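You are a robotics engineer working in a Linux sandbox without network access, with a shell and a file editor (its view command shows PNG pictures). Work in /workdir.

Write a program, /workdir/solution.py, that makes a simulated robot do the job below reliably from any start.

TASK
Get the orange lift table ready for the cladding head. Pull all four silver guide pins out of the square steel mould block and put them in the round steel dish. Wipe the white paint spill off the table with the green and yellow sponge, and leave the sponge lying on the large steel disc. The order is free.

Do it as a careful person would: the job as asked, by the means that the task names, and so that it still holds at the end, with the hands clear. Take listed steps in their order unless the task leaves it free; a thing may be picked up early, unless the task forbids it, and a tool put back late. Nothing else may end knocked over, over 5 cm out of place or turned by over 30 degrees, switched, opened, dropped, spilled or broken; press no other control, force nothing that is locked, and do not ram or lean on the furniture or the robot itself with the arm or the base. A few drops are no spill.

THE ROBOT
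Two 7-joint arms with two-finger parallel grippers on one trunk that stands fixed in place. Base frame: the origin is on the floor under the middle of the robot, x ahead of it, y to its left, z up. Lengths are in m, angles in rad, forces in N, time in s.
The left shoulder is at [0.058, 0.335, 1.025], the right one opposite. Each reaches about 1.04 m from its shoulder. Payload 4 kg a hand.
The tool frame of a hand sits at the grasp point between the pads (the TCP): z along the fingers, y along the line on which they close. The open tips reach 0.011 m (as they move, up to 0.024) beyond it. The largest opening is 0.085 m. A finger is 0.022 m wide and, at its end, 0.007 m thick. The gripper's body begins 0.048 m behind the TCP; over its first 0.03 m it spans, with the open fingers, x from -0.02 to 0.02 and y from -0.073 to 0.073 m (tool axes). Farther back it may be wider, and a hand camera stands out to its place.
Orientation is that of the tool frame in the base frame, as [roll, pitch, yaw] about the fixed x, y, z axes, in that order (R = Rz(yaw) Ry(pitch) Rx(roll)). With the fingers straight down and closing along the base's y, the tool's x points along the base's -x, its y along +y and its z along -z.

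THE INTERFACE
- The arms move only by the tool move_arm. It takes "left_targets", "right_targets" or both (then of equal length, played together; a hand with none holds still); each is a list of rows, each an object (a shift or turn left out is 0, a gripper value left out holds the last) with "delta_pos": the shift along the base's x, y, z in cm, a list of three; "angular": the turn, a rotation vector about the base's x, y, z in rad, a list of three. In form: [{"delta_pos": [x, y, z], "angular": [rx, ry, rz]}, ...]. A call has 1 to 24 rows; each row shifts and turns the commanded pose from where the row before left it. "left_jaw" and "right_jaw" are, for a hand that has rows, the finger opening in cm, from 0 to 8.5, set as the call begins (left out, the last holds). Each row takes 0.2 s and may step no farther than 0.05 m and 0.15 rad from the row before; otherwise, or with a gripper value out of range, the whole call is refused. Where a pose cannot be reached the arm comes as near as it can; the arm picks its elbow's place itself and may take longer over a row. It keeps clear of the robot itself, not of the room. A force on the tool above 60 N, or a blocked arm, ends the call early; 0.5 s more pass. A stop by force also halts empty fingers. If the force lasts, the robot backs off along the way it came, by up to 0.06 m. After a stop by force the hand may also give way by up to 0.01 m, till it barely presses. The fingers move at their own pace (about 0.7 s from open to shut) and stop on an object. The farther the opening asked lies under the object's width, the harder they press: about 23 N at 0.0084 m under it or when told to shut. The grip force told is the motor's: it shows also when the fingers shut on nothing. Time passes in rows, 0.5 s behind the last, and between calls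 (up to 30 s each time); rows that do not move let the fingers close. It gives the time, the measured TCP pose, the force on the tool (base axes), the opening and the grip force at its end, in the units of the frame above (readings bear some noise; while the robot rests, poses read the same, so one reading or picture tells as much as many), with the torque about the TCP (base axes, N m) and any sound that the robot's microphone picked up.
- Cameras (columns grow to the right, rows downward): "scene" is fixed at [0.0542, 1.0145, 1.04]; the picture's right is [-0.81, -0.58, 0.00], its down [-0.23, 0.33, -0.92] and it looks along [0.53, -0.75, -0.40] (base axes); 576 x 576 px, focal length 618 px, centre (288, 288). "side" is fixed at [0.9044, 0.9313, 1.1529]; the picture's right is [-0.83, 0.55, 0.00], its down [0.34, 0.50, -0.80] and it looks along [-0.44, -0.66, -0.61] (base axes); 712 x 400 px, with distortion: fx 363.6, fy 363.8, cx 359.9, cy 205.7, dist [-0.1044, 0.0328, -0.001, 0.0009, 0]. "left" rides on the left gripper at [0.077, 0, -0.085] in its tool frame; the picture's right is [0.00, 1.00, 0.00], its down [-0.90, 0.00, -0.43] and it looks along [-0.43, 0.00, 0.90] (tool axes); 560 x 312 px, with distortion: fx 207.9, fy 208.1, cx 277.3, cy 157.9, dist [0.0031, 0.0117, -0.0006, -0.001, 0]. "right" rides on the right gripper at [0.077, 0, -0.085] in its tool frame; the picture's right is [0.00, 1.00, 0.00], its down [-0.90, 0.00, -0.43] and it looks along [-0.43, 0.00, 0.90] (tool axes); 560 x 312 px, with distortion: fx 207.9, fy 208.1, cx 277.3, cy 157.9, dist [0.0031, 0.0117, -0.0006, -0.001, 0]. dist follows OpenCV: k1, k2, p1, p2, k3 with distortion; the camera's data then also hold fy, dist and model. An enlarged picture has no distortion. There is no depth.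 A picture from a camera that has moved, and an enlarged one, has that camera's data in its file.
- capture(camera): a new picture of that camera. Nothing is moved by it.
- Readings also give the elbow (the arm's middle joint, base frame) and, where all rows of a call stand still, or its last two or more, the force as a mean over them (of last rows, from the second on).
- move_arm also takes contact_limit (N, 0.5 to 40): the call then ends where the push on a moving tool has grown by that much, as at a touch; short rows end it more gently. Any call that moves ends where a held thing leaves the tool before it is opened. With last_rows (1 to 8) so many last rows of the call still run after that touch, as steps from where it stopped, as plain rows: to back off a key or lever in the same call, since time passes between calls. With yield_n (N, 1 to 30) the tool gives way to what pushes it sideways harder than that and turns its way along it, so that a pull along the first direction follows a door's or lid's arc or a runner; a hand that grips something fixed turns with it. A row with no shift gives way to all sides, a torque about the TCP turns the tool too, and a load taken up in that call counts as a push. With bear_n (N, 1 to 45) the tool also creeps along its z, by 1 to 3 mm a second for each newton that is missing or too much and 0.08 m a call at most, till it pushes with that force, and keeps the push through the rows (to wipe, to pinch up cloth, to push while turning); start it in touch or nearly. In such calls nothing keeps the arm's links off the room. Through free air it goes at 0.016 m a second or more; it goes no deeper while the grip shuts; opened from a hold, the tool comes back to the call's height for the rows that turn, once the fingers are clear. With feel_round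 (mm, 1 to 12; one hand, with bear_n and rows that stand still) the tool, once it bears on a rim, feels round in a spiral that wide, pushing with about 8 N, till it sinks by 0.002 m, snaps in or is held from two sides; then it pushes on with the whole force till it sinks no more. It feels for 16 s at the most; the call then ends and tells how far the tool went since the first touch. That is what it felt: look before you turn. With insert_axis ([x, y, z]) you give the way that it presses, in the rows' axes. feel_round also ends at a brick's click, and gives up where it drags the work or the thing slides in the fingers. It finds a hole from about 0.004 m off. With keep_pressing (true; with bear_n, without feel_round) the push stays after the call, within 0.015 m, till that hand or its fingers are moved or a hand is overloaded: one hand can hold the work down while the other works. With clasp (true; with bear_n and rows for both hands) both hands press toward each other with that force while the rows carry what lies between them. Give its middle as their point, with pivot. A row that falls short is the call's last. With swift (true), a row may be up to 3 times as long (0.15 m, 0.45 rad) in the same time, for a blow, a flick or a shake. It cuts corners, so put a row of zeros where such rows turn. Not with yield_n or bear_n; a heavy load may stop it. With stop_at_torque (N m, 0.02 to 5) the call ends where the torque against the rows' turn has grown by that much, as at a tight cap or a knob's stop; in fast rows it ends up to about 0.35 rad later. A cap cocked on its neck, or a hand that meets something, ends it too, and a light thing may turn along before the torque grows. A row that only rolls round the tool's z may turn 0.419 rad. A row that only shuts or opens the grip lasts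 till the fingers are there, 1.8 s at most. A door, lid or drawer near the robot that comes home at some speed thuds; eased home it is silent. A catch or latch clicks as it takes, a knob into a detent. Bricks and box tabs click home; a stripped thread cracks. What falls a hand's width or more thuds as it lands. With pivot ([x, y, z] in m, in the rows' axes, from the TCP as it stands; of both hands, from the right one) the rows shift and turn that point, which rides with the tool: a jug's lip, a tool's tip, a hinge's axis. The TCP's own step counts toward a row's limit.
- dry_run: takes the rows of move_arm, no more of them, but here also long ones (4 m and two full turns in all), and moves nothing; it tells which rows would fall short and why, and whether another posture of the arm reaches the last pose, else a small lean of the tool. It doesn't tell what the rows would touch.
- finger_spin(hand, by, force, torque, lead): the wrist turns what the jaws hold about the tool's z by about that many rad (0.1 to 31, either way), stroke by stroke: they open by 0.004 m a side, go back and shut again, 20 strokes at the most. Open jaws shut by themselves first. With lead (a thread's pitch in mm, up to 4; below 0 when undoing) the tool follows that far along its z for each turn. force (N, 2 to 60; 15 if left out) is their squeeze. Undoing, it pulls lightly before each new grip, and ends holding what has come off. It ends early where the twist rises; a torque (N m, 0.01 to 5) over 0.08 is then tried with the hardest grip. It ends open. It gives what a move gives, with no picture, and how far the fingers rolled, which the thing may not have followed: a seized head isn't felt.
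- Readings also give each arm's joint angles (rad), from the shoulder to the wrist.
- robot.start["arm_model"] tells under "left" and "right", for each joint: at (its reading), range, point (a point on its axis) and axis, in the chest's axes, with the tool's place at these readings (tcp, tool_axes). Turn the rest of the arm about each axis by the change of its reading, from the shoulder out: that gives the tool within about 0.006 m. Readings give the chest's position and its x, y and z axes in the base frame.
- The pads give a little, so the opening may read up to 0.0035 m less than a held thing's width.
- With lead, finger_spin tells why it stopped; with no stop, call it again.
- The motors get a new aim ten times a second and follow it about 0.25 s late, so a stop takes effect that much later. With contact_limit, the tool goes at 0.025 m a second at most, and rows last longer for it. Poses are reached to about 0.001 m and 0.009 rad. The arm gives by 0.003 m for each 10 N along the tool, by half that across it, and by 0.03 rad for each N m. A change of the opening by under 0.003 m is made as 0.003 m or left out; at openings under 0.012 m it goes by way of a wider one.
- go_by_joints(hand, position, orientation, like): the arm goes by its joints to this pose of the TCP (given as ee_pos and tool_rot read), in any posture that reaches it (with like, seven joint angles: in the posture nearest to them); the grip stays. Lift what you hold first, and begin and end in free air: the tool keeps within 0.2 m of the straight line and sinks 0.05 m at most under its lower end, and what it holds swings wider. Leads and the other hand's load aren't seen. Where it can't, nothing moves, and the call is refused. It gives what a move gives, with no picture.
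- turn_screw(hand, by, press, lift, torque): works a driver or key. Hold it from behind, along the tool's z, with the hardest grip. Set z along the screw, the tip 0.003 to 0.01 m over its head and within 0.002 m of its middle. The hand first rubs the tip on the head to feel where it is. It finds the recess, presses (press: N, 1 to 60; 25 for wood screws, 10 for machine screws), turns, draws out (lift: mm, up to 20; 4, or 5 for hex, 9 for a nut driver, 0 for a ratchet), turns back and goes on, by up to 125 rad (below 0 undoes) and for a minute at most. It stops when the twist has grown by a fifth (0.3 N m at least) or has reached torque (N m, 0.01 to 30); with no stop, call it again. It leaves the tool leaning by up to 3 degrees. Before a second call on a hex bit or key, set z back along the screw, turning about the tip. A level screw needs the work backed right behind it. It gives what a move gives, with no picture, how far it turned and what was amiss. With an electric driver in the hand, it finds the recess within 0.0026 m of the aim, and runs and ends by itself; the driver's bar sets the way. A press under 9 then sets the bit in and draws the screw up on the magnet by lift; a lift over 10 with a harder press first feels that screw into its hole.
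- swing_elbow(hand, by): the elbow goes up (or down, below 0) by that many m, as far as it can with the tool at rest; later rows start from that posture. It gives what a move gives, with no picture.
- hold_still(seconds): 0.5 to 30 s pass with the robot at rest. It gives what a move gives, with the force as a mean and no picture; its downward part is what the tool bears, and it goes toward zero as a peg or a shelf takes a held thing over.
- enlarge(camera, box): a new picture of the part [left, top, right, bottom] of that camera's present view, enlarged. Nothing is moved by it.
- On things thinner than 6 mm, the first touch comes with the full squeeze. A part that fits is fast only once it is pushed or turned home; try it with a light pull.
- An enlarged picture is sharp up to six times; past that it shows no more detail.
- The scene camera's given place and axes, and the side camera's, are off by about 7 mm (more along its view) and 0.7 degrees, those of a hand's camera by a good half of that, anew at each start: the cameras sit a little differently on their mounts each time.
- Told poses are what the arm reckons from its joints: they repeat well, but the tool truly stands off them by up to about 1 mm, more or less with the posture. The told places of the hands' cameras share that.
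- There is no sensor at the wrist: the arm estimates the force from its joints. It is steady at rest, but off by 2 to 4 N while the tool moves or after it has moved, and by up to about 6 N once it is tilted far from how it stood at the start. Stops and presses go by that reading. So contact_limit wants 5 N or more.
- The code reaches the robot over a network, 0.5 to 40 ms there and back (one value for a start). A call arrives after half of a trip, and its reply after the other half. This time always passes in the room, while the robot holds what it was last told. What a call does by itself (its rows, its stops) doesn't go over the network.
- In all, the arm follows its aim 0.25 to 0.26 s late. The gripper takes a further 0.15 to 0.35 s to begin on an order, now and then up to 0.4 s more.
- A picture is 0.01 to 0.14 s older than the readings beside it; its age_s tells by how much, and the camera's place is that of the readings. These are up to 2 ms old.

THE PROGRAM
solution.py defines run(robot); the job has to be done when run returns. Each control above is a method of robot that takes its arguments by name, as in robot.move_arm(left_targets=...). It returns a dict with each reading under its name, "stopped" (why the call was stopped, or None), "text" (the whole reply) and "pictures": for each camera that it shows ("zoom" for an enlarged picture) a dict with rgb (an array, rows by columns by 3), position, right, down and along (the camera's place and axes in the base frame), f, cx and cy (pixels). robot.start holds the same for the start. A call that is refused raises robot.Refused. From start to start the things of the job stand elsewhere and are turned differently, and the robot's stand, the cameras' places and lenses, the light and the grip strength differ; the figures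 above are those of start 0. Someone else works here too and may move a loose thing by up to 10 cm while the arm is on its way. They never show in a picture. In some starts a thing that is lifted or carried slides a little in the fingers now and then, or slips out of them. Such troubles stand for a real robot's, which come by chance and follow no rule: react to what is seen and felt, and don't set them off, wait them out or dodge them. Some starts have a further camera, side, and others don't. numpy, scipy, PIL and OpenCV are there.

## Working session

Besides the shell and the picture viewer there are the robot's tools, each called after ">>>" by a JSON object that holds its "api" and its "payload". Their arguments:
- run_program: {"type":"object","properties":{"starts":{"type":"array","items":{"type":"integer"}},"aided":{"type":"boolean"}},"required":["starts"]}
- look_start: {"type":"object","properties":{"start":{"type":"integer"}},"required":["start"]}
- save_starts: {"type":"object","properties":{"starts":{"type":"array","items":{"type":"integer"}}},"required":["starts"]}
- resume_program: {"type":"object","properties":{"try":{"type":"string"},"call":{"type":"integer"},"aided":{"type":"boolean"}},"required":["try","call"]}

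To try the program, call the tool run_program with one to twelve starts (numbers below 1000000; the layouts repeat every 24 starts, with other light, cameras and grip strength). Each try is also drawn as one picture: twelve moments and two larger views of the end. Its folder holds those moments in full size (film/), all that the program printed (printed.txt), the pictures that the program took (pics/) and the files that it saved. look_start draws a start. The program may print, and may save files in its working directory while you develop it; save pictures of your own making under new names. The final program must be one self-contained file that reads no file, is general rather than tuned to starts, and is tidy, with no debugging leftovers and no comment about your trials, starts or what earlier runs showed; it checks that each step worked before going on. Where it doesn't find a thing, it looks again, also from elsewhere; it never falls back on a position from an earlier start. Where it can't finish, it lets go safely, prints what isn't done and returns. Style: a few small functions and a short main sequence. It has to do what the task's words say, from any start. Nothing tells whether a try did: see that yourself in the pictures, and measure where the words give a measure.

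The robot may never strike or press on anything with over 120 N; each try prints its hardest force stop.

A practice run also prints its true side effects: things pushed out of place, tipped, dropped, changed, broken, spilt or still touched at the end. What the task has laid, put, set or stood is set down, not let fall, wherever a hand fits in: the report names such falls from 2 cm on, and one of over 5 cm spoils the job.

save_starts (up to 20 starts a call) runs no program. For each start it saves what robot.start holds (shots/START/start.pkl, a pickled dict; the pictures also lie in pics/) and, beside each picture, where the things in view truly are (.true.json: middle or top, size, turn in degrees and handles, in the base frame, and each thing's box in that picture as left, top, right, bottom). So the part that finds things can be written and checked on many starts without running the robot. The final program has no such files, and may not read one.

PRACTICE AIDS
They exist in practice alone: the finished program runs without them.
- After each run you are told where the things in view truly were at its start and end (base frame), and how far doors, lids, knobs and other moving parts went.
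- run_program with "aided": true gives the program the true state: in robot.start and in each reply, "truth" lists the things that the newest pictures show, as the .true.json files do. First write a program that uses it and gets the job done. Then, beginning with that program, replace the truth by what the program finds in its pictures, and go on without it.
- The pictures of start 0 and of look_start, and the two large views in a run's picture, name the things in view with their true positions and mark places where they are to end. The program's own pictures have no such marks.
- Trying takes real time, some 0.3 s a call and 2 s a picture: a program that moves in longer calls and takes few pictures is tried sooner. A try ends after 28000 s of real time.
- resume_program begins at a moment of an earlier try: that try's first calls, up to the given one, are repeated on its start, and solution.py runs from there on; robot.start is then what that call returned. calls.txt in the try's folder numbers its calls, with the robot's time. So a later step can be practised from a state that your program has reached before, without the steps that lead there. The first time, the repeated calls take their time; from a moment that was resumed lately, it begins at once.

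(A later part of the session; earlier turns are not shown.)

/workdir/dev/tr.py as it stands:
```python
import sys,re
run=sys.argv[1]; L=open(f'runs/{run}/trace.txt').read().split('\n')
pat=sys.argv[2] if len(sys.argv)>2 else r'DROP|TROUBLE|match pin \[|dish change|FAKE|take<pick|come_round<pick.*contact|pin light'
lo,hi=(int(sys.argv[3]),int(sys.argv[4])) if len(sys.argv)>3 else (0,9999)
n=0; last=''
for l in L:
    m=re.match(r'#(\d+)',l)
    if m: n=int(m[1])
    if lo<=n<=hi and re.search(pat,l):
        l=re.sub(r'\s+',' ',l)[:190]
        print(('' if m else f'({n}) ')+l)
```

>>> {"api": "run_program", "payload": {"starts": [144,145,146,147,148,149,150,151,152,153,154,155]}}

```text
start 144: the program ran to its end; ended at 361 s after 179 calls; force stops 0; side effects: none; picture: runs/022_start144/film.png
truly, at the start (base frame, m): guide pin middle [0.571, 0.312, 0.564], turned -135.0 degrees; steel parts dish middle [0.348, 0.144, 0.536], turned -51.0 degrees; guide pin middle [0.466, 0.196, 0.564], turned -135.0 degrees; guide pin middle [0.672, 0.221, 0.564], turned -135.0 degrees; guide pin middle [0.568, 0.105, 0.564], turned -135.0 degrees; sponge middle [0.67, 0.586, 0.531]; large steel disc middle [0.775, 0.359, 0.526], turned -56.0 degrees; mould block middle [0.569, 0.209, 0.54], turned -132.0 degrees; lift table top middle [0.599, 0.256, 0.507], slid to -0.0 (shut -0.16, open 0.16)
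truly, at the end (base frame, m): guide pin middle [0.349, 0.159, 0.538], turned -126.0 degrees; steel parts dish middle [0.348, 0.144, 0.536], turned -51.0 degrees; guide pin middle [0.364, 0.177, 0.538], turned -124.0 degrees; guide pin middle [0.336, 0.136, 0.538], turned -125.0 degrees; guide pin middle [0.339, 0.112, 0.538], turned -126.0 degrees; sponge middle [0.776, 0.358, 0.553]; large steel disc middle [0.775, 0.359, 0.526], turned -56.0 degrees; lift table top middle [0.599, 0.256, 0.507], slid to -0.0 (shut -0.16, open 0.16); mould block middle [0.569, 0.209, 0.54], turned -132.0 degrees
truly, parts that move: lift table top slides from -160 (shut) to 160 (open) mm: -0 at the start, -0 to -0 on the way, -0 at the end; inner lift cross arm turns from -22 (shut) to 26 (open) degrees: -0 at the start, -0 to -0 on the way, -0 at the end; outer lift cross arm turns from -22 (shut) to 26 (open) degrees: -0 at the start, -0 to -0 on the way, -0 at the end; right screen wing turns from 0 (shut) to 47 (open) degrees: -0 at the start, -0 to -0 on the way, -0 at the end; lowering valve knob turns from 0 (shut) to 90 (open) degrees: 0 at the start, 0 to 0 on the way, 0 at the end; lift pump plunger slides from 0 (shut) to 40 (open) mm: -0 at the start, -0 to -0 on the way, -0 at the end; far outer jack crank turns from 0 (shut) to 1080 (open) degrees: -0 at the start, -0 to -0 on the way, -0 at the end; far inner jack crank turns from 0 (shut) to 1080 (open) degrees: -0 at the start, -0 to -0 on the way, -0 at the end
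move_pin: the thing slipped out of the fingers
Done.

start 145: the program ran to its end; ended at 311 s after 151 calls; force stops 0; side effects: none; picture: runs/022_start145/film.png
truly, at the start (base frame, m): guide pin middle [0.606, 0.348, 0.564], turned -135.0 degrees; steel parts dish middle [0.412, 0.131, 0.536], turned 158.0 degrees; guide pin middle [0.502, 0.232, 0.564], turned -135.0 degrees; guide pin middle [0.707, 0.257, 0.564], turned -135.0 degrees; guide pin middle [0.603, 0.141, 0.564], turned -135.0 degrees; sponge middle [0.64, 0.542, 0.531]; large steel disc middle [0.824, 0.459, 0.526], turned 161.0 degrees; mould block middle [0.605, 0.244, 0.54], turned -132.0 degrees; lift table top middle [0.635, 0.292, 0.507], slid to -0.0 (shut -0.16, open 0.16)
truly, at the end (base frame, m): guide pin middle [0.414, 0.142, 0.538], turned -123.0 degrees; steel parts dish middle [0.412, 0.131, 0.536], turned 158.0 degrees; guide pin middle [0.425, 0.166, 0.539], turned -116.0 degrees; guide pin middle [0.4, 0.121, 0.538], turned -123.0 degrees; guide pin middle [0.389, 0.104, 0.538], turned -123.0 degrees; sponge middle [0.824, 0.458, 0.553]; large steel disc middle [0.824, 0.459, 0.526], turned 161.0 degrees; lift table top middle [0.635, 0.292, 0.507], slid to -0.0 (shut -0.16, open 0.16); mould block middle [0.605, 0.244, 0.54], turned -132.0 degrees
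truly, parts that move: lift table top slides from -160 (shut) to 160 (open) mm: -0 at the start, -0 to -0 on the way, -0 at the end; inner lift cross arm turns from -22 (shut) to 26 (open) degrees: -0 at the start, -0 to -0 on the way, -0 at the end; outer lift cross arm turns from -22 (shut) to 26 (open) degrees: -0 at the start, -0 to -0 on the way, -0 at the end; right screen wing turns from 0 (shut) to 47 (open) degrees: -0 at the start, -0 to -0 on the way, -0 at the end; lowering valve knob turns from 0 (shut) to 90 (open) degrees: 0 at the start, 0 to 0 on the way, 0 at the end; lift ram rod slides from -80 (shut) to 160 (open) mm: -0 at the start, -0 to -0 on the way, -0 at the end; lift pump plunger slides from 0 (shut) to 40 (open) mm: -0 at the start, -0 to -0 on the way, -0 at the end; left screen wing turns from 0 (shut) to 25 (open) degrees: 0 at the start, 0 to 0 on the way, 0 at the end
Done.

start 146: the program ran to its end; ended at 328 s after 160 calls; force stops 0; side effects: none; picture: runs/022_start146/film.png
truly, at the start (base frame, m): guide pin middle [0.571, 0.312, 0.564], turned -135.0 degrees; steel parts dish middle [0.336, 0.18, 0.536], turned -135.0 degrees; guide pin middle [0.466, 0.196, 0.564], turned -135.0 degrees; guide pin middle [0.672, 0.221, 0.564], turned -135.0 degrees; guide pin middle [0.568, 0.105, 0.564], turned -135.0 degrees; sponge middle [0.643, 0.565, 0.531]; large steel disc middle [0.797, 0.415, 0.526], turned -21.0 degrees; mould block middle [0.569, 0.209, 0.54], turned -132.0 degrees; lift table top middle [0.599, 0.256, 0.507], slid to -0.0 (shut -0.16, open 0.16)
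truly, at the end (base frame, m): guide pin middle [0.34, 0.193, 0.538], turned -119.0 degrees; steel parts dish middle [0.336, 0.18, 0.536], turned -135.0 degrees; guide pin middle [0.335, 0.219, 0.538], turned -121.0 degrees; guide pin middle [0.327, 0.173, 0.538], turned -117.0 degrees; guide pin middle [0.312, 0.148, 0.539], turned -125.0 degrees; sponge middle [0.794, 0.417, 0.553]; large steel disc middle [0.797, 0.415, 0.526], turned -21.0 degrees; lift table top middle [0.599, 0.256, 0.507], slid to -0.0 (shut -0.16, open 0.16); mould block middle [0.569, 0.209, 0.54], turned -132.0 degrees
truly, parts that move: lift table top slides from -160 (shut) to 160 (open) mm: -0 at the start, -0 to -0 on the way, -0 at the end; inner lift cross arm turns from -22 (shut) to 26 (open) degrees: -0 at the start, -0 to -0 on the way, -0 at the end; outer lift cross arm turns from -22 (shut) to 26 (open) degrees: -0 at the start, -0 to -0 on the way, -0 at the end; right screen wing turns from 0 (shut) to 47 (open) degrees: -0 at the start, -0 to -0 on the way, -0 at the end; lift pump plunger slides from 0 (shut) to 40 (open) mm: -0 at the start, -0 to -0 on the way, -0 at the end; far inner jack crank turns from 0 (shut) to 1080 (open) degrees: -0 at the start, -0 to -0 on the way, -0 at the end; far outer jack crank turns from 0 (shut) to 1080 (open) degrees: -0 at the start, -0 to -0 on the way, -0 at the end; left screen wing turns from 0 (shut) to 25 (open) degrees: 0 at the start, 0 to 0 on the way, 0 at the end
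move_pin: the pin 2 did not come along
Done.

start 147: the program ran to its end; ended at 306 s after 152 calls; force stops 0; side effects: none; picture: runs/022_start147/film.png
truly, at the start (base frame, m): guide pin middle [0.571, 0.312, 0.564], turned -135.0 degrees; steel parts dish middle [0.346, 0.146, 0.536], turned -143.0 degrees; guide pin middle [0.466, 0.196, 0.564], turned -135.0 degrees; guide pin middle [0.672, 0.221, 0.564], turned -135.0 degrees; guide pin middle [0.568, 0.105, 0.564], turned -135.0 degrees; sponge middle [0.647, 0.384, 0.531]; large steel disc middle [0.818, 0.281, 0.526], turned -111.0 degrees; mould block middle [0.569, 0.209, 0.54], turned -132.0 degrees; lift table top middle [0.599, 0.256, 0.507], slid to -0.0 (shut -0.16, open 0.16)
truly, at the end (base frame, m): guide pin middle [0.349, 0.159, 0.538], turned -125.0 degrees; steel parts dish middle [0.346, 0.146, 0.536], turned -143.0 degrees; guide pin middle [0.361, 0.179, 0.538], turned -125.0 degrees; guide pin middle [0.336, 0.141, 0.538], turned -125.0 degrees; guide pin middle [0.32, 0.12, 0.539], turned -125.0 degrees; sponge middle [0.817, 0.282, 0.553]; large steel disc middle [0.818, 0.281, 0.526], turned -111.0 degrees; lift table top middle [0.599, 0.256, 0.507], slid to -0.0 (shut -0.16, open 0.16); mould block middle [0.569, 0.209, 0.54], turned -132.0 degrees
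truly, parts that move: lift table top slides from -160 (shut) to 160 (open) mm: -0 at the start, -0 to -0 on the way, -0 at the end; outer lift cross arm turns from -22 (shut) to 26 (open) degrees: -0 at the start, -0 to -0 on the way, -0 at the end; right screen wing turns from 0 (shut) to 47 (open) degrees: -0 at the start, -0 to -0 on the way, -0 at the end; lowering valve knob turns from 0 (shut) to 90 (open) degrees: 0 at the start, 0 to 0 on the way, 0 at the end; left screen wing turns from 0 (shut) to 25 (open) degrees: 0 at the start, 0 to 0 on the way, 0 at the end; lift pump plunger slides from 0 (shut) to 40 (open) mm: -0 at the start, -0 to -0 on the way, -0 at the end
Done.

start 148: the program ran to its end; ended at 301 s after 151 calls; force stops 0; side effects: none; picture: runs/022_start148/film.png
truly, at the start (base frame, m): guide pin middle [0.571, 0.312, 0.564], turned -135.0 degrees; steel parts dish middle [0.389, 0.293, 0.536], turned -140.0 degrees; guide pin middle [0.466, 0.196, 0.564], turned -135.0 degrees; guide pin middle [0.672, 0.221, 0.564], turned -135.0 degrees; guide pin middle [0.568, 0.105, 0.564], turned -135.0 degrees; sponge middle [0.621, 0.525, 0.531]; large steel disc middle [0.8, 0.33, 0.526], turned 36.0 degrees; mould block middle [0.569, 0.209, 0.54], turned -132.0 degrees; lift table top middle [0.599, 0.256, 0.507], slid to -0.0 (shut -0.16, open 0.16)
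truly, at the end (base frame, m): guide pin middle [0.376, 0.248, 0.539], turned -102.0 degrees; steel parts dish middle [0.389, 0.293, 0.536], turned -140.0 degrees; guide pin middle [0.384, 0.326, 0.539], turned -91.0 degrees; guide pin middle [0.383, 0.276, 0.539], turned -99.0 degrees; guide pin middle [0.385, 0.306, 0.538], turned -95.0 degrees; sponge middle [0.798, 0.331, 0.553]; large steel disc middle [0.8, 0.33, 0.526], turned 36.0 degrees; lift table top middle [0.599, 0.256, 0.507], slid to -0.0 (shut -0.16, open 0.16); mould block middle [0.569, 0.209, 0.54], turned -132.0 degrees
truly, parts that move: lift table top slides from -160 (shut) to 160 (open) mm: -0 at the start, -0 to -0 on the way, -0 at the end; inner lift cross arm turns from -22 (shut) to 26 (open) degrees: -0 at the start, -0 to -0 on the way, -0 at the end; outer lift cross arm turns from -22 (shut) to 26 (open) degrees: -0 at the start, -0 to -0 on the way, -0 at the end; right screen wing turns from 0 (shut) to 47 (open) degrees: -0 at the start, -0 to -0 on the way, -0 at the end; lift pump plunger slides from 0 (shut) to 40 (open) mm: -0 at the start, -0 to -0 on the way, -0 at the end; far inner jack crank turns from 0 (shut) to 1080 (open) degrees: -0 at the start, -0 to -0 on the way, -0 at the end; left screen wing turns from 0 (shut) to 25 (open) degrees: 0 at the start, 0 to 0 on the way, 0 at the end
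Done.

start 149: the program ran to its end; ended at 313 s after 151 calls; force stops 0; side effects: none; picture: runs/022_start149/film.png
truly, at the start (base frame, m): guide pin middle [0.606, 0.348, 0.564], turned -135.0 degrees; steel parts dish middle [0.39, 0.142, 0.536], turned -112.0 degrees; guide pin middle [0.502, 0.232, 0.564], turned -135.0 degrees; guide pin middle [0.707, 0.257, 0.564], turned -135.0 degrees; guide pin middle [0.603, 0.141, 0.564], turned -135.0 degrees; sponge middle [0.727, 0.602, 0.531]; large steel disc middle [0.826, 0.395, 0.526], turned 157.0 degrees; mould block middle [0.605, 0.244, 0.54], turned -132.0 degrees; lift table top middle [0.635, 0.292, 0.507], slid to -0.0 (shut -0.16, open 0.16)
truly, at the end (base frame, m): guide pin middle [0.394, 0.154, 0.538], turned -128.0 degrees; steel parts dish middle [0.39, 0.142, 0.536], turned -112.0 degrees; guide pin middle [0.401, 0.173, 0.539], turned -119.0 degrees; guide pin middle [0.379, 0.131, 0.539], turned -123.0 degrees; guide pin middle [0.366, 0.115, 0.538], turned -125.0 degrees; sponge middle [0.825, 0.394, 0.553]; large steel disc middle [0.826, 0.395, 0.526], turned 157.0 degrees; lift table top middle [0.635, 0.292, 0.507], slid to -0.0 (shut -0.16, open 0.16); mould block middle [0.605, 0.244, 0.54], turned -132.0 degrees
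truly, parts that move: lift table top slides from -160 (shut) to 160 (open) mm: -0 at the start, -0 to -0 on the way, -0 at the end; inner lift cross arm turns from -22 (shut) to 26 (open) degrees: -0 at the start, -0 to -0 on the way, -0 at the end; outer lift cross arm turns from -22 (shut) to 26 (open) degrees: -0 at the start, -0 to -0 on the way, -0 at the end; right screen wing turns from 0 (shut) to 47 (open) degrees: -0 at the start, -0 to -0 on the way, -0 at the end; lowering valve knob turns from 0 (shut) to 90 (open) degrees: 0 at the start, 0 to 0 on the way, 0 at the end; lift pump plunger slides from 0 (shut) to 40 (open) mm: -0 at the start, -0 to -0 on the way, -0 at the end; far outer jack crank turns from 0 (shut) to 1080 (open) degrees: -0 at the start, -0 to -0 on the way, -0 at the end; left screen wing turns from 0 (shut) to 25 (open) degrees: 0 at the start, 0 to 0 on the way, 0 at the end
Done.

start 150: the program ran to its end; ended at 309 s after 151 calls; force stops 0; side effects: none; picture: runs/022_start150/film.png
truly, at the start (base frame, m): guide pin middle [0.571, 0.312, 0.564], turned -135.0 degrees; steel parts dish middle [0.286, 0.184, 0.536], turned -108.0 degrees; guide pin middle [0.466, 0.196, 0.564], turned -135.0 degrees; guide pin middle [0.672, 0.221, 0.564], turned -135.0 degrees; guide pin middle [0.568, 0.105, 0.564], turned -135.0 degrees; sponge middle [0.627, 0.517, 0.531]; large steel disc middle [0.802, 0.394, 0.526], turned 130.0 degrees; mould block middle [0.569, 0.209, 0.54], turned -132.0 degrees; lift table top middle [0.599, 0.256, 0.507], slid to -0.0 (shut -0.16, open 0.16)
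truly, at the end (base frame, m): guide pin middle [0.287, 0.202, 0.539], turned -122.0 degrees; steel parts dish middle [0.286, 0.184, 0.536], turned -108.0 degrees; guide pin middle [0.3, 0.224, 0.539], turned 90.0 degrees; guide pin middle [0.278, 0.182, 0.539], turned -122.0 degrees; guide pin middle [0.264, 0.163, 0.538], turned -131.0 degrees; sponge middle [0.8, 0.395, 0.553]; large steel disc middle [0.802, 0.394, 0.526], turned 130.0 degrees; lift table top middle [0.599, 0.256, 0.507], slid to -0.0 (shut -0.16, open 0.16); mould block middle [0.569, 0.209, 0.54], turned -132.0 degrees
truly, parts that move: lift table top slides from -160 (shut) to 160 (open) mm: -0 at the start, -0 to -0 on the way, -0 at the end; inner lift cross arm turns from -22 (shut) to 26 (open) degrees: -0 at the start, -0 to -0 on the way, -0 at the end; outer lift cross arm turns from -22 (shut) to 26 (open) degrees: -0 at the start, -0 to -0 on the way, -0 at the end; right screen wing turns from 0 (shut) to 47 (open) degrees: -0 at the start, -0 to -0 on the way, -0 at the end; lowering valve knob turns from 0 (shut) to 90 (open) degrees: 0 at the start, 0 to 0 on the way, 0 at the end; lift ram rod slides from -80 (shut) to 160 (open) mm: -0 at the start, -0 to -0 on the way, -0 at the end; left screen wing turns from 0 (shut) to 25 (open) degrees: 0 at the start, 0 to 0 on the way, 0 at the end; lift pump plunger slides from 0 (shut) to 40 (open) mm: -0 at the start, -0 to -0 on the way, -0 at the end
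Done.

start 151: the program ran to its end; ended at 321 s after 152 calls; force stops 0; side effects: none; picture: runs/022_start151/film.png
truly, at the start (base frame, m): guide pin middle [0.571, 0.312, 0.564], turned -135.0 degrees; steel parts dish middle [0.401, 0.055, 0.536], turned -120.0 degrees; guide pin middle [0.466, 0.196, 0.564], turned -135.0 degrees; guide pin middle [0.672, 0.221, 0.564], turned -135.0 degrees; guide pin middle [0.568, 0.105, 0.564], turned -135.0 degrees; sponge middle [0.648, 0.605, 0.531]; large steel disc middle [0.863, 0.364, 0.526], turned -144.0 degrees; mould block middle [0.569, 0.209, 0.54], turned -132.0 degrees; lift table top middle [0.599, 0.256, 0.507], slid to -0.0 (shut -0.16, open 0.16)
truly, at the end (base frame, m): guide pin middle [0.406, 0.067, 0.538], turned -135.0 degrees; steel parts dish middle [0.401, 0.055, 0.536], turned -120.0 degrees; guide pin middle [0.424, 0.093, 0.539], turned 60.0 degrees; guide pin middle [0.391, 0.05, 0.539], turned -131.0 degrees; guide pin middle [0.365, 0.043, 0.539], turned -133.0 degrees; sponge middle [0.867, 0.364, 0.553]; large steel disc middle [0.863, 0.364, 0.526], turned -144.0 degrees; lift table top middle [0.599, 0.256, 0.507], slid to -0.0 (shut -0.16, open 0.16); mould block middle [0.569, 0.209, 0.54], turned -132.0 degrees
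truly, parts that move: lift table top slides from -160 (shut) to 160 (open) mm: -0 at the start, -0 to -0 on the way, -0 at the end; inner lift cross arm turns from -22 (shut) to 26 (open) degrees: -0 at the start, -0 to -0 on the way, -0 at the end; outer lift cross arm turns from -22 (shut) to 26 (open) degrees: -0 at the start, -0 to -0 on the way, -0 at the end; right screen wing turns from 0 (shut) to 47 (open) degrees: -0 at the start, -0 to -0 on the way, -0 at the end; far outer jack crank turns from 0 (shut) to 1080 (open) degrees: -0 at the start, -0 to -0 on the way, -0 at the end; lowering valve knob turns from 0 (shut) to 90 (open) degrees: 0 at the start, 0 to 0 on the way, 0 at the end; far inner jack crank turns from 0 (shut) to 1080 (open) degrees: -0 at the start, -0 to -0 on the way, -0 at the end; lift pump plunger slides from 0 (shut) to 40 (open) mm: -0 at the start, -0 to -0 on the way, -0 at the end
Done.

start 152: the program ran to its end; ended at 309 s after 151 calls; force stops 0; side effects: none; picture: runs/022_start152/film.png
truly, at the start (base frame, m): guide pin middle [0.606, 0.277, 0.564], turned -135.0 degrees; steel parts dish middle [0.392, 0.235, 0.536], turned 49.0 degrees; guide pin middle [0.502, 0.161, 0.564], turned -135.0 degrees; guide pin middle [0.707, 0.186, 0.564], turned -135.0 degrees; guide pin middle [0.603, 0.07, 0.564], turned -135.0 degrees; sponge middle [0.745, 0.255, 0.531]; large steel disc middle [0.859, 0.398, 0.526], turned -87.0 degrees; mould block middle [0.605, 0.173, 0.54], turned -132.0 degrees; lift table top middle [0.635, 0.221, 0.507], slid to -0.0 (shut -0.16, open 0.16)
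truly, at the end (base frame, m): guide pin middle [0.373, 0.2, 0.539], turned -111.0 degrees; steel parts dish middle [0.392, 0.235, 0.536], turned 49.0 degrees; guide pin middle [0.394, 0.272, 0.539], turned -116.0 degrees; guide pin middle [0.38, 0.22, 0.539], turned -108.0 degrees; guide pin middle [0.391, 0.248, 0.538], turned -114.0 degrees; sponge middle [0.87, 0.399, 0.553]; large steel disc middle [0.859, 0.398, 0.526], turned -87.0 degrees; lift table top middle [0.635, 0.221, 0.507], slid to -0.0 (shut -0.16, open 0.16); mould block middle [0.605, 0.173, 0.54], turned -132.0 degrees
truly, parts that move: lift table top slides from -160 (shut) to 160 (open) mm: -0 at the start, -0 to -0 on the way, -0 at the end; inner lift cross arm turns from -22 (shut) to 26 (open) degrees: -0 at the start, -0 to -0 on the way, -0 at the end; outer lift cross arm turns from -22 (shut) to 26 (open) degrees: -0 at the start, -0 to -0 on the way, -0 at the end; right screen wing turns from 0 (shut) to 47 (open) degrees: -0 at the start, -0 to -0 on the way, -0 at the end; lift ram rod slides from -80 (shut) to 160 (open) mm: -0 at the start, -0 to -0 on the way, -0 at the end; left screen wing turns from 0 (shut) to 25 (open) degrees: 0 at the start, 0 to 0 on the way, 0 at the end; lift pump plunger slides from 0 (shut) to 40 (open) mm: -0 at the start, -0 to -0 on the way, -0 at the end
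Done.

start 153: the program ran to its end; ended at 313 s after 152 calls; force stops 0; side effects: none; picture: runs/022_start153/film.png
truly, at the start (base frame, m): guide pin middle [0.571, 0.312, 0.564], turned -135.0 degrees; steel parts dish middle [0.315, 0.148, 0.536], turned 31.0 degrees; guide pin middle [0.466, 0.196, 0.564], turned -135.0 degrees; guide pin middle [0.672, 0.221, 0.564], turned -135.0 degrees; guide pin middle [0.568, 0.105, 0.564], turned -135.0 degrees; sponge middle [0.813, 0.484, 0.531]; large steel disc middle [0.639, 0.547, 0.526], turned -63.0 degrees; mould block middle [0.569, 0.209, 0.54], turned -132.0 degrees; lift table top middle [0.599, 0.256, 0.507], slid to -0.0 (shut -0.16, open 0.16)
truly, at the end (base frame, m): guide pin middle [0.319, 0.158, 0.538], turned -131.0 degrees; steel parts dish middle [0.315, 0.148, 0.536], turned 31.0 degrees; guide pin middle [0.334, 0.18, 0.539], turned -142.0 degrees; guide pin middle [0.304, 0.142, 0.538], turned -128.0 degrees; guide pin middle [0.29, 0.124, 0.538], turned -131.0 degrees; sponge middle [0.642, 0.547, 0.553]; large steel disc middle [0.639, 0.547, 0.526], turned -63.0 degrees; lift table top middle [0.599, 0.256, 0.507], slid to -0.0 (shut -0.16, open 0.16); mould block middle [0.569, 0.209, 0.54], turned -132.0 degrees
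truly, parts that move: lift table top slides from -160 (shut) to 160 (open) mm: -0 at the start, -0 to -0 on the way, -0 at the end; inner lift cross arm turns from -22 (shut) to 26 (open) degrees: -0 at the start, -0 to -0 on the way, -0 at the end; outer lift cross arm turns from -22 (shut) to 26 (open) degrees: -0 at the start, -0 to -0 on the way, -0 at the end; right screen wing turns from 0 (shut) to 47 (open) degrees: -0 at the start, -0 to -0 on the way, -0 at the end; lowering valve knob turns from 0 (shut) to 90 (open) degrees: 0 at the start, 0 to 0 on the way, 0 at the end; left screen wing turns from 0 (shut) to 25 (open) degrees: 0 at the start, 0 to 0 on the way, 0 at the end; lift pump plunger slides from 0 (shut) to 40 (open) mm: -0 at the start, -0 to -0 on the way, -0 at the end; lift ram rod slides from -80 (shut) to 160 (open) mm: -0 at the start, -0 to -0 on the way, -0 at the end
Done.

start 154: the program ran to its end; ended at 305 s after 152 calls; force stops 0; side effects: none; picture: runs/022_start154/film.png
truly, at the start (base frame, m): guide pin middle [0.606, 0.277, 0.564], turned -135.0 degrees; steel parts dish middle [0.344, 0.117, 0.536], turned 31.0 degrees; guide pin middle [0.502, 0.161, 0.564], turned -135.0 degrees; guide pin middle [0.707, 0.186, 0.564], turned -135.0 degrees; guide pin middle [0.603, 0.07, 0.564], turned -135.0 degrees; sponge middle [0.656, 0.538, 0.531]; large steel disc middle [0.815, 0.38, 0.526], turned 64.0 degrees; mould block middle [0.605, 0.173, 0.54], turned -132.0 degrees; lift table top middle [0.635, 0.221, 0.507], slid to -0.0 (shut -0.16, open 0.16)
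truly, at the end (base frame, m): guide pin middle [0.345, 0.129, 0.538], turned -132.0 degrees; steel parts dish middle [0.344, 0.117, 0.536], turned 31.0 degrees; guide pin middle [0.356, 0.15, 0.538], turned -131.0 degrees; guide pin middle [0.325, 0.104, 0.539], turned -130.0 degrees; guide pin middle [0.31, 0.085, 0.538], turned -128.0 degrees; sponge middle [0.815, 0.38, 0.553]; large steel disc middle [0.815, 0.38, 0.526], turned 64.0 degrees; lift table top middle [0.635, 0.221, 0.507], slid to -0.0 (shut -0.16, open 0.16); mould block middle [0.605, 0.173, 0.54], turned -132.0 degrees
truly, parts that move: lift table top slides from -160 (shut) to 160 (open) mm: -0 at the start, -0 to -0 on the way, -0 at the end; outer lift cross arm turns from -22 (shut) to 26 (open) degrees: -0 at the start, -0 to -0 on the way, -0 at the end; right screen wing turns from 0 (shut) to 47 (open) degrees: -0 at the start, -0 to -0 on the way, -0 at the end; far inner jack crank turns from 0 (shut) to 1080 (open) degrees: -0 at the start, -0 to -0 on the way, -0 at the end; far outer jack crank turns from 0 (shut) to 1080 (open) degrees: -0 at the start, -0 to -0 on the way, -0 at the end; lift pump plunger slides from 0 (shut) to 40 (open) mm: -0 at the start, -0 to -0 on the way, -0 at the end; left screen wing turns from 0 (shut) to 25 (open) degrees: 0 at the start, 0 to 0 on the way, 0 at the end
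Done.

start 155: the program ran to its end; ended at 310 s after 151 calls; force stops 0; side effects: none; picture: runs/022_start155/film.png
truly, at the start (base frame, m): guide pin middle [0.571, 0.312, 0.564], turned -135.0 degrees; steel parts dish middle [0.356, 0.126, 0.536], turned -50.0 degrees; guide pin middle [0.466, 0.196, 0.564], turned -135.0 degrees; guide pin middle [0.672, 0.221, 0.564], turned -135.0 degrees; guide pin middle [0.568, 0.105, 0.564], turned -135.0 degrees; sponge middle [0.658, 0.456, 0.531]; large steel disc middle [0.797, 0.329, 0.526], turned -178.0 degrees; mould block middle [0.569, 0.209, 0.54], turned -132.0 degrees; lift table top middle [0.599, 0.256, 0.507], slid to -0.0 (shut -0.16, open 0.16)
truly, at the end (base frame, m): guide pin middle [0.361, 0.142, 0.538], turned -127.0 degrees; steel parts dish middle [0.356, 0.126, 0.536], turned -50.0 degrees; guide pin middle [0.374, 0.163, 0.539], turned 72.0 degrees; guide pin middle [0.342, 0.121, 0.538], turned -125.0 degrees; guide pin middle [0.328, 0.097, 0.538], turned -127.0 degrees; sponge middle [0.799, 0.33, 0.553]; large steel disc middle [0.797, 0.329, 0.526], turned -178.0 degrees; lift table top middle [0.599, 0.256, 0.507], slid to -0.0 (shut -0.16, open 0.16); mould block middle [0.569, 0.209, 0.54], turned -132.0 degrees
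truly, parts that move: lift table top slides from -160 (shut) to 160 (open) mm: -0 at the start, -0 to -0 on the way, -0 at the end; inner lift cross arm turns from -22 (shut) to 26 (open) degrees: -0 at the start, -0 to -0 on the way, -0 at the end; outer lift cross arm turns from -22 (shut) to 26 (open) degrees: -0 at the start, -0 to -0 on the way, -0 at the end; right screen wing turns from 0 (shut) to 47 (open) degrees: -0 at the start, -0 to -0 on the way, -0 at the end; lift pump plunger slides from 0 (shut) to 40 (open) mm: -0 at the start, -0 to -0 on the way, -0 at the end; left screen wing turns from 0 (shut) to 25 (open) degrees: 0 at the start, 0 to 0 on the way, 0 at the end
Done.
```

```bash
cd /workdir; python3 dev/tr.py 022_start144 '.' 0 999 | grep -B9 -A1 TROUBLE | cut -c1-220; grep -h "left the tool" runs/022_start144/trace.txt | cut -c1-330; for r in runs/022_start1*; do echo ${r: -3} $(grep -h "dish change" $r/trace.txt | awk '{print $3}') '|' $(grep -h "^match pin [1-4]" $r/trace.txt | awk '{print $(NF-1)}') '|' $(grep -h "^paint" $r/trace.txt | tr -d ' ' | cut -c6-40) '| flip' $(grep -o "J \[.*\]" $r/trace.txt | awk -F, '{ if ($5>1.8||$5<-1.8) n++ } END {print n+0}'); done; ls runs/022_start144 runs/022_start144/film
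```

```text
#46 90.9 come_round<pull_pin<fetch_pin 13 {'contact_limit': 12} [0.5623, 0.1063, 0.5971] [3.142, -0.522, -0.426] F [0.3, -1.2, 1.5] w 0.05 0.0 J [0.8, 1.3, 0.5, 1.9, 0.6, -0.7, -0.9] 
#47 92.7 jaw<take<pull_pin 2 {'left_jaw': 0.0} [0.5623, 0.1064, 0.5971] [3.142, -0.522, -0.426] F [0.2, -0.9, 1.4] w 0.021 23.7 J [0.8, 1.3, 0.5, 1.9, 0.6, -0.7, -0.9] 
#48 95.0 take<pull_pin<fetch_pin 9 {'contact_limit': 30} [0.5612, 0.1068, 0.6365] [3.142, -0.522, -0.424] F [1.2, -0.5, -1.9] w 0.021 23.7 J [0.8, 1.2, 0.5, 2.0, 0.6, -0.6, -0.9] 
#49 95.9 rise<travel<look 2 [0.5612, 0.1069, 0.6588] [3.142, -0.522, -0.426] F [0.2, -0.4, -1.9] w 0.021 23.8 J [0.8, 1.1, 0.5, 2.0, 0.7, -0.6, -0.9] 
#50 98.9 travel<look<find 10 [0.3693, 0.1291, 0.6681] [-3.14, 0.515, -0.581] F [2.0, 0.8, -1.4] w 0.021 23.5 J [0.2, 1.2, -0.7, 1.5, 0.7, 1.2, -0.5] 
#51 enlarge {'camera': 'left', 'box': [117, 0, 437, 249]}
(51) match dish [0.3472 0.1448 0.5553 0. ] 0.863 0.825
#52 100.0 travel<lower<set_down 1 [0.3434, 0.1104, 0.6578] [-3.138, 0.521, -0.586] F [2.3, 1.4, -3.5] w 0.021 24.1 J [0.3, 1.3, -0.7, 1.6, 0.7, 1.1, -0.6] 
#53 102.7 lower<set_down<move_pin 11 {'contact_limit': 12} [0.3448, 0.1087, 0.6038] [3.14, 0.517, -0.578] F [0.8, -0.3, -1.0] w 0.0 19.5 J [0.3, 1.4, -0.6, 1.5, 0.7, 1.1, -0.6] stopped in ro
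(53) TROUBLE move_pin the thing slipped out of the fingers
#54 103.8 rise<travel<look 3 [0.3448, 0.1087, 0.6592] [3.141, 0.513, -0.578] F [0.9, 1.0, 0.2] w 0.0 19.8 J [0.3, 1.2, -0.7, 1.6, 0.6, 1.1, -0.6] 
#53 102.7 lower<set_down<move_pin 11 {'contact_limit': 12} [0.3448, 0.1087, 0.6038] [3.14, 0.517, -0.578] F [0.8, -0.3, -1.0] w 0.0 19.5 J [0.3, 1.4, -0.6, 1.5, 0.7, 1.1, -0.6] stopped in row 11 (left hand): the held thing left the tool; the commanded pose is now the measured one 
144 622.75 495.5 615.5 533.0 | 0.432 0.44 0.263 0.136 0.247 0.491 0.484 | [11781,130] [9821] [] [] | flip 0
145 598.5 489.5 710.75 483.0 | 0.525 0.497 0.538 0.545 | [11718,85,58] [10001] [] [] | flip 0
146 616.25 620.75 624.25 1324.75 | 0.505 0.49 0.486 0.536 0.541 | [12426,108,20] [10138] [] [] | flip 0
147 655.5 608.5 712.25 699.25 | 0.517 0.53 0.559 0.554 | [12276,391,108,42] [10082] [] [] | flip 0
148 656.25 569.0 659.0 1298.5 | 0.502 0.527 0.479 0.539 | [12595,720,580,216,128,81,40,20] [10073] [] [] | flip 0
149 586.25 538.25 577.25 649.5 | 0.469 0.466 0.487 0.477 | [11877,139] [10165] [] [] | flip 0
150 630.75 614.75 1021.25 1221.25 | 0.505 0.506 0.551 0.542 | [11956,193,74,38] [9879] [] [] | flip 0
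151 582.25 469.5 452.5 825.25 | 0.478 0.482 0.52 0.508 | [11461,101] [10149] [] [] | flip 0
152 656.25 570.5 1124.0 795.5 | 0.502 0.536 0.511 0.529 | [11637,108,20] [9864] [] [] | flip 0
153 668.5 628.0 607.25 662.25 | 0.496 0.516 0.559 0.554 | [11598,108] [10183] [] [] | flip 0
154 628.25 582.5 886.75 907.25 | 0.478 0.476 0.498 0.513 | [11450,72] [10122] [] [] | flip 0
155 627.25 583.25 607.5 1490.0 | 0.474 0.487 0.514 0.526 | [12341,137,33,33] [10163] [] [] | flip 0
runs/022_start144:
calls.txt
film
film.png
pics
printed.txt
solution.py
trace.txt

runs/022_start144/film:
00_0s.png
01_32s.png
02_59s.png
03_77s.png
04_95s.png
05_111s.png
06_149s.png
07_178s.png
08_211s.png
09_254s.png
10_317s.png
11_361s.png
```

View /workdir/runs/022_start152/film.png

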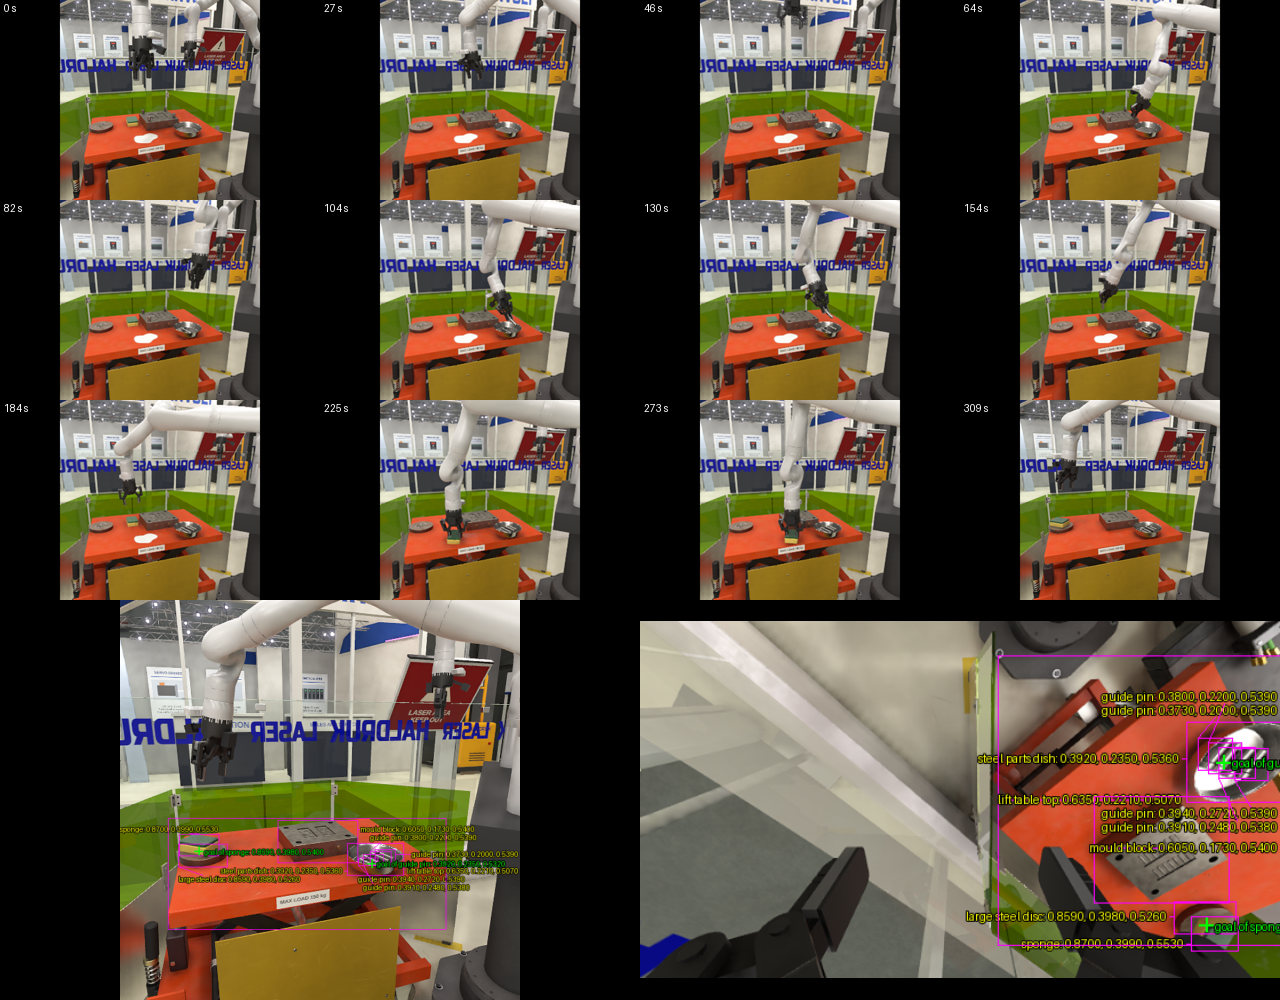

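```bash
cd /workdir; cp dev/main.py dev/main_v4.py; awk 'length>120 {print FILENAME":"FNR": "length": "$0}' dev/main.py; python3 -m pyflakes dev/main.py 2>&1 | head; cat dev/x3.py
```

```text
dev/main.py:155: 123:     rays = picture["f"] * picture["along"] + (u - picture["cx"]) * picture["right"] + (v - picture["cy"]) * picture["down"]
dev/main.py:221: 124:     return replace(thing, pos=pose[:3], yaw=pose[3], contrast=-fit.fun) if min(best + 0.1, -fit.fun) > thing.least else None
dev/main.py:404: 121:             found = match(masked(picture, self.table, self.things()), thing, centre, radius, [self.level + thing.height])
dev/main.py:440: 131:         if not self.hand.holding or self.hand.go(self.hand.pos + 0.04 * UP, pace=0.005, contact_limit=30) or not self.hand.holding:
dev/main.py:598: 124:         atts = [np.array([heading(tips - SHOULDER) + turn, tilt, 0]) for tilt in (0, -0.2, -0.4) for turn in (0, 0.7, -0.7)]
dev/main.py:634: 126:             found = (match(masked(close, cell.table, in_holes), PIN_HEAD, rough.pos, 0.04, [surface.pos[2] + PIN_HEAD.height])
dev/main.py:737: 133:     atts = sorted(map(np.array, atts), key=lambda a: abs(a[1] - tilt) + 3 * (a[1] < tilt - 0.05) + 20 * abs(a[2]) + 0.01 * abs(a[0]))
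dev/main.py:761: 130:         free = places[(cell.clearance(places, att, hand_points(SPONGE_JAW)) > 0.006) & (cell.clearance(places, att, sole) > 0.001)
python3.13: No module named pyflakes

# ---- experiment: injected slips and stale beliefs
import inspect, os
_plain = run
def run(robot):
    rng = np.random.default_rng(int(robot.start['left_ee_pos'][0] * 1e4) + int(robot.start['pictures']['left']['rgb'].sum()) % 1000)
    st = dict(plan=None, pins=0, sponge=0, moves=0)
    follow, take, find, fetch = Hand.follow, Cell.take, Cell.find, fetch_pin
    def take2(self, thing, load, squeeze=0.0):
        st['plan'] = None
        take(self, thing, load, squeeze)
        if thing.name == 'sponge':
            if st['sponge'] < 1 and rng.random() < 0.5: st['sponge'] += 1; st['plan'] = [rng.uniform(0.02, 0.5), 8.5]
        elif st['pins'] < 2 and thing.name != 'pin' and rng.random() < 0.6:
            st['pins'] += 1
            st['plan'] = [0.025 + rng.uniform(0.0, 0.55) * np.linalg.norm((self.seen['dish'].pos - thing.pos)[:2]), 4.5]
    def follow2(self, points, att=None, **options):
        if st['plan'] and self.holding and not options:
            run_ = np.cumsum(np.linalg.norm(np.diff([self.pos, *points], axis=0), axis=1))
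            if run_[-1] < st['plan'][0]: st['plan'][0] -= run_[-1]
            else:
                part = st['plan'][0] / run_[-1]; jaw = st['plan'][1]; st['plan'] = None
                a = None if att is None else self.att + part * (att - self.att)
                self.go(self.pos + part * (points[-1] - self.pos), a)
                self.jaw(jaw / 100); self.jaw(jaw / 100)
                TRACE('DROP at', self.pos, [(t['name'][:6], t['centre'], t.get('tilt')) for t in self.reading.get('truth', []) if t['name'] in ('guide pin', 'sponge')])
                return 'the held thing left the tool'
        return follow(self, points, att, **options)
    def find2(self, thing, **view):
        if thing.name in self.seen and st['moves'] < 3 and rng.random() < 0.15:
            t = self.seen[thing.name]
            for _ in range(20):
                d = turned([rng.uniform(0.05, 0.1), 0], rng.uniform(0, 6.28))
                if self.table.distance(t.pos[:2] + d) < -0.04 and all(o.distance(t.pos[:2] + d) > t.half[0] for o in self.things(t.name)):
                    self.seen[thing.name] = replace(t, pos=t.pos + [*d, 0]); st['moves'] += 1
                    TRACE('FAKEMOVE', thing.name, d, view); break
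        return find(self, thing, **view)
    def fetch2(cell, pin):
        if pin.name == 'pin 3' and 'block' not in st and rng.random() < 0.25:
            st['block'] = d = turned([rng.uniform(0.02, 0.08), 0], rng.uniform(0, 6.28))
            for t in cell.pins + [cell.seen[BLOCK.name]]: t.pos[:2] += d
            TRACE('FAKEMOVE block', d)
        return fetch(cell, pin)
    Hand.follow, Cell.take, Cell.find = follow2, take2, find2
    globals()['fetch_pin'] = fetch2
    _plain(robot)
```

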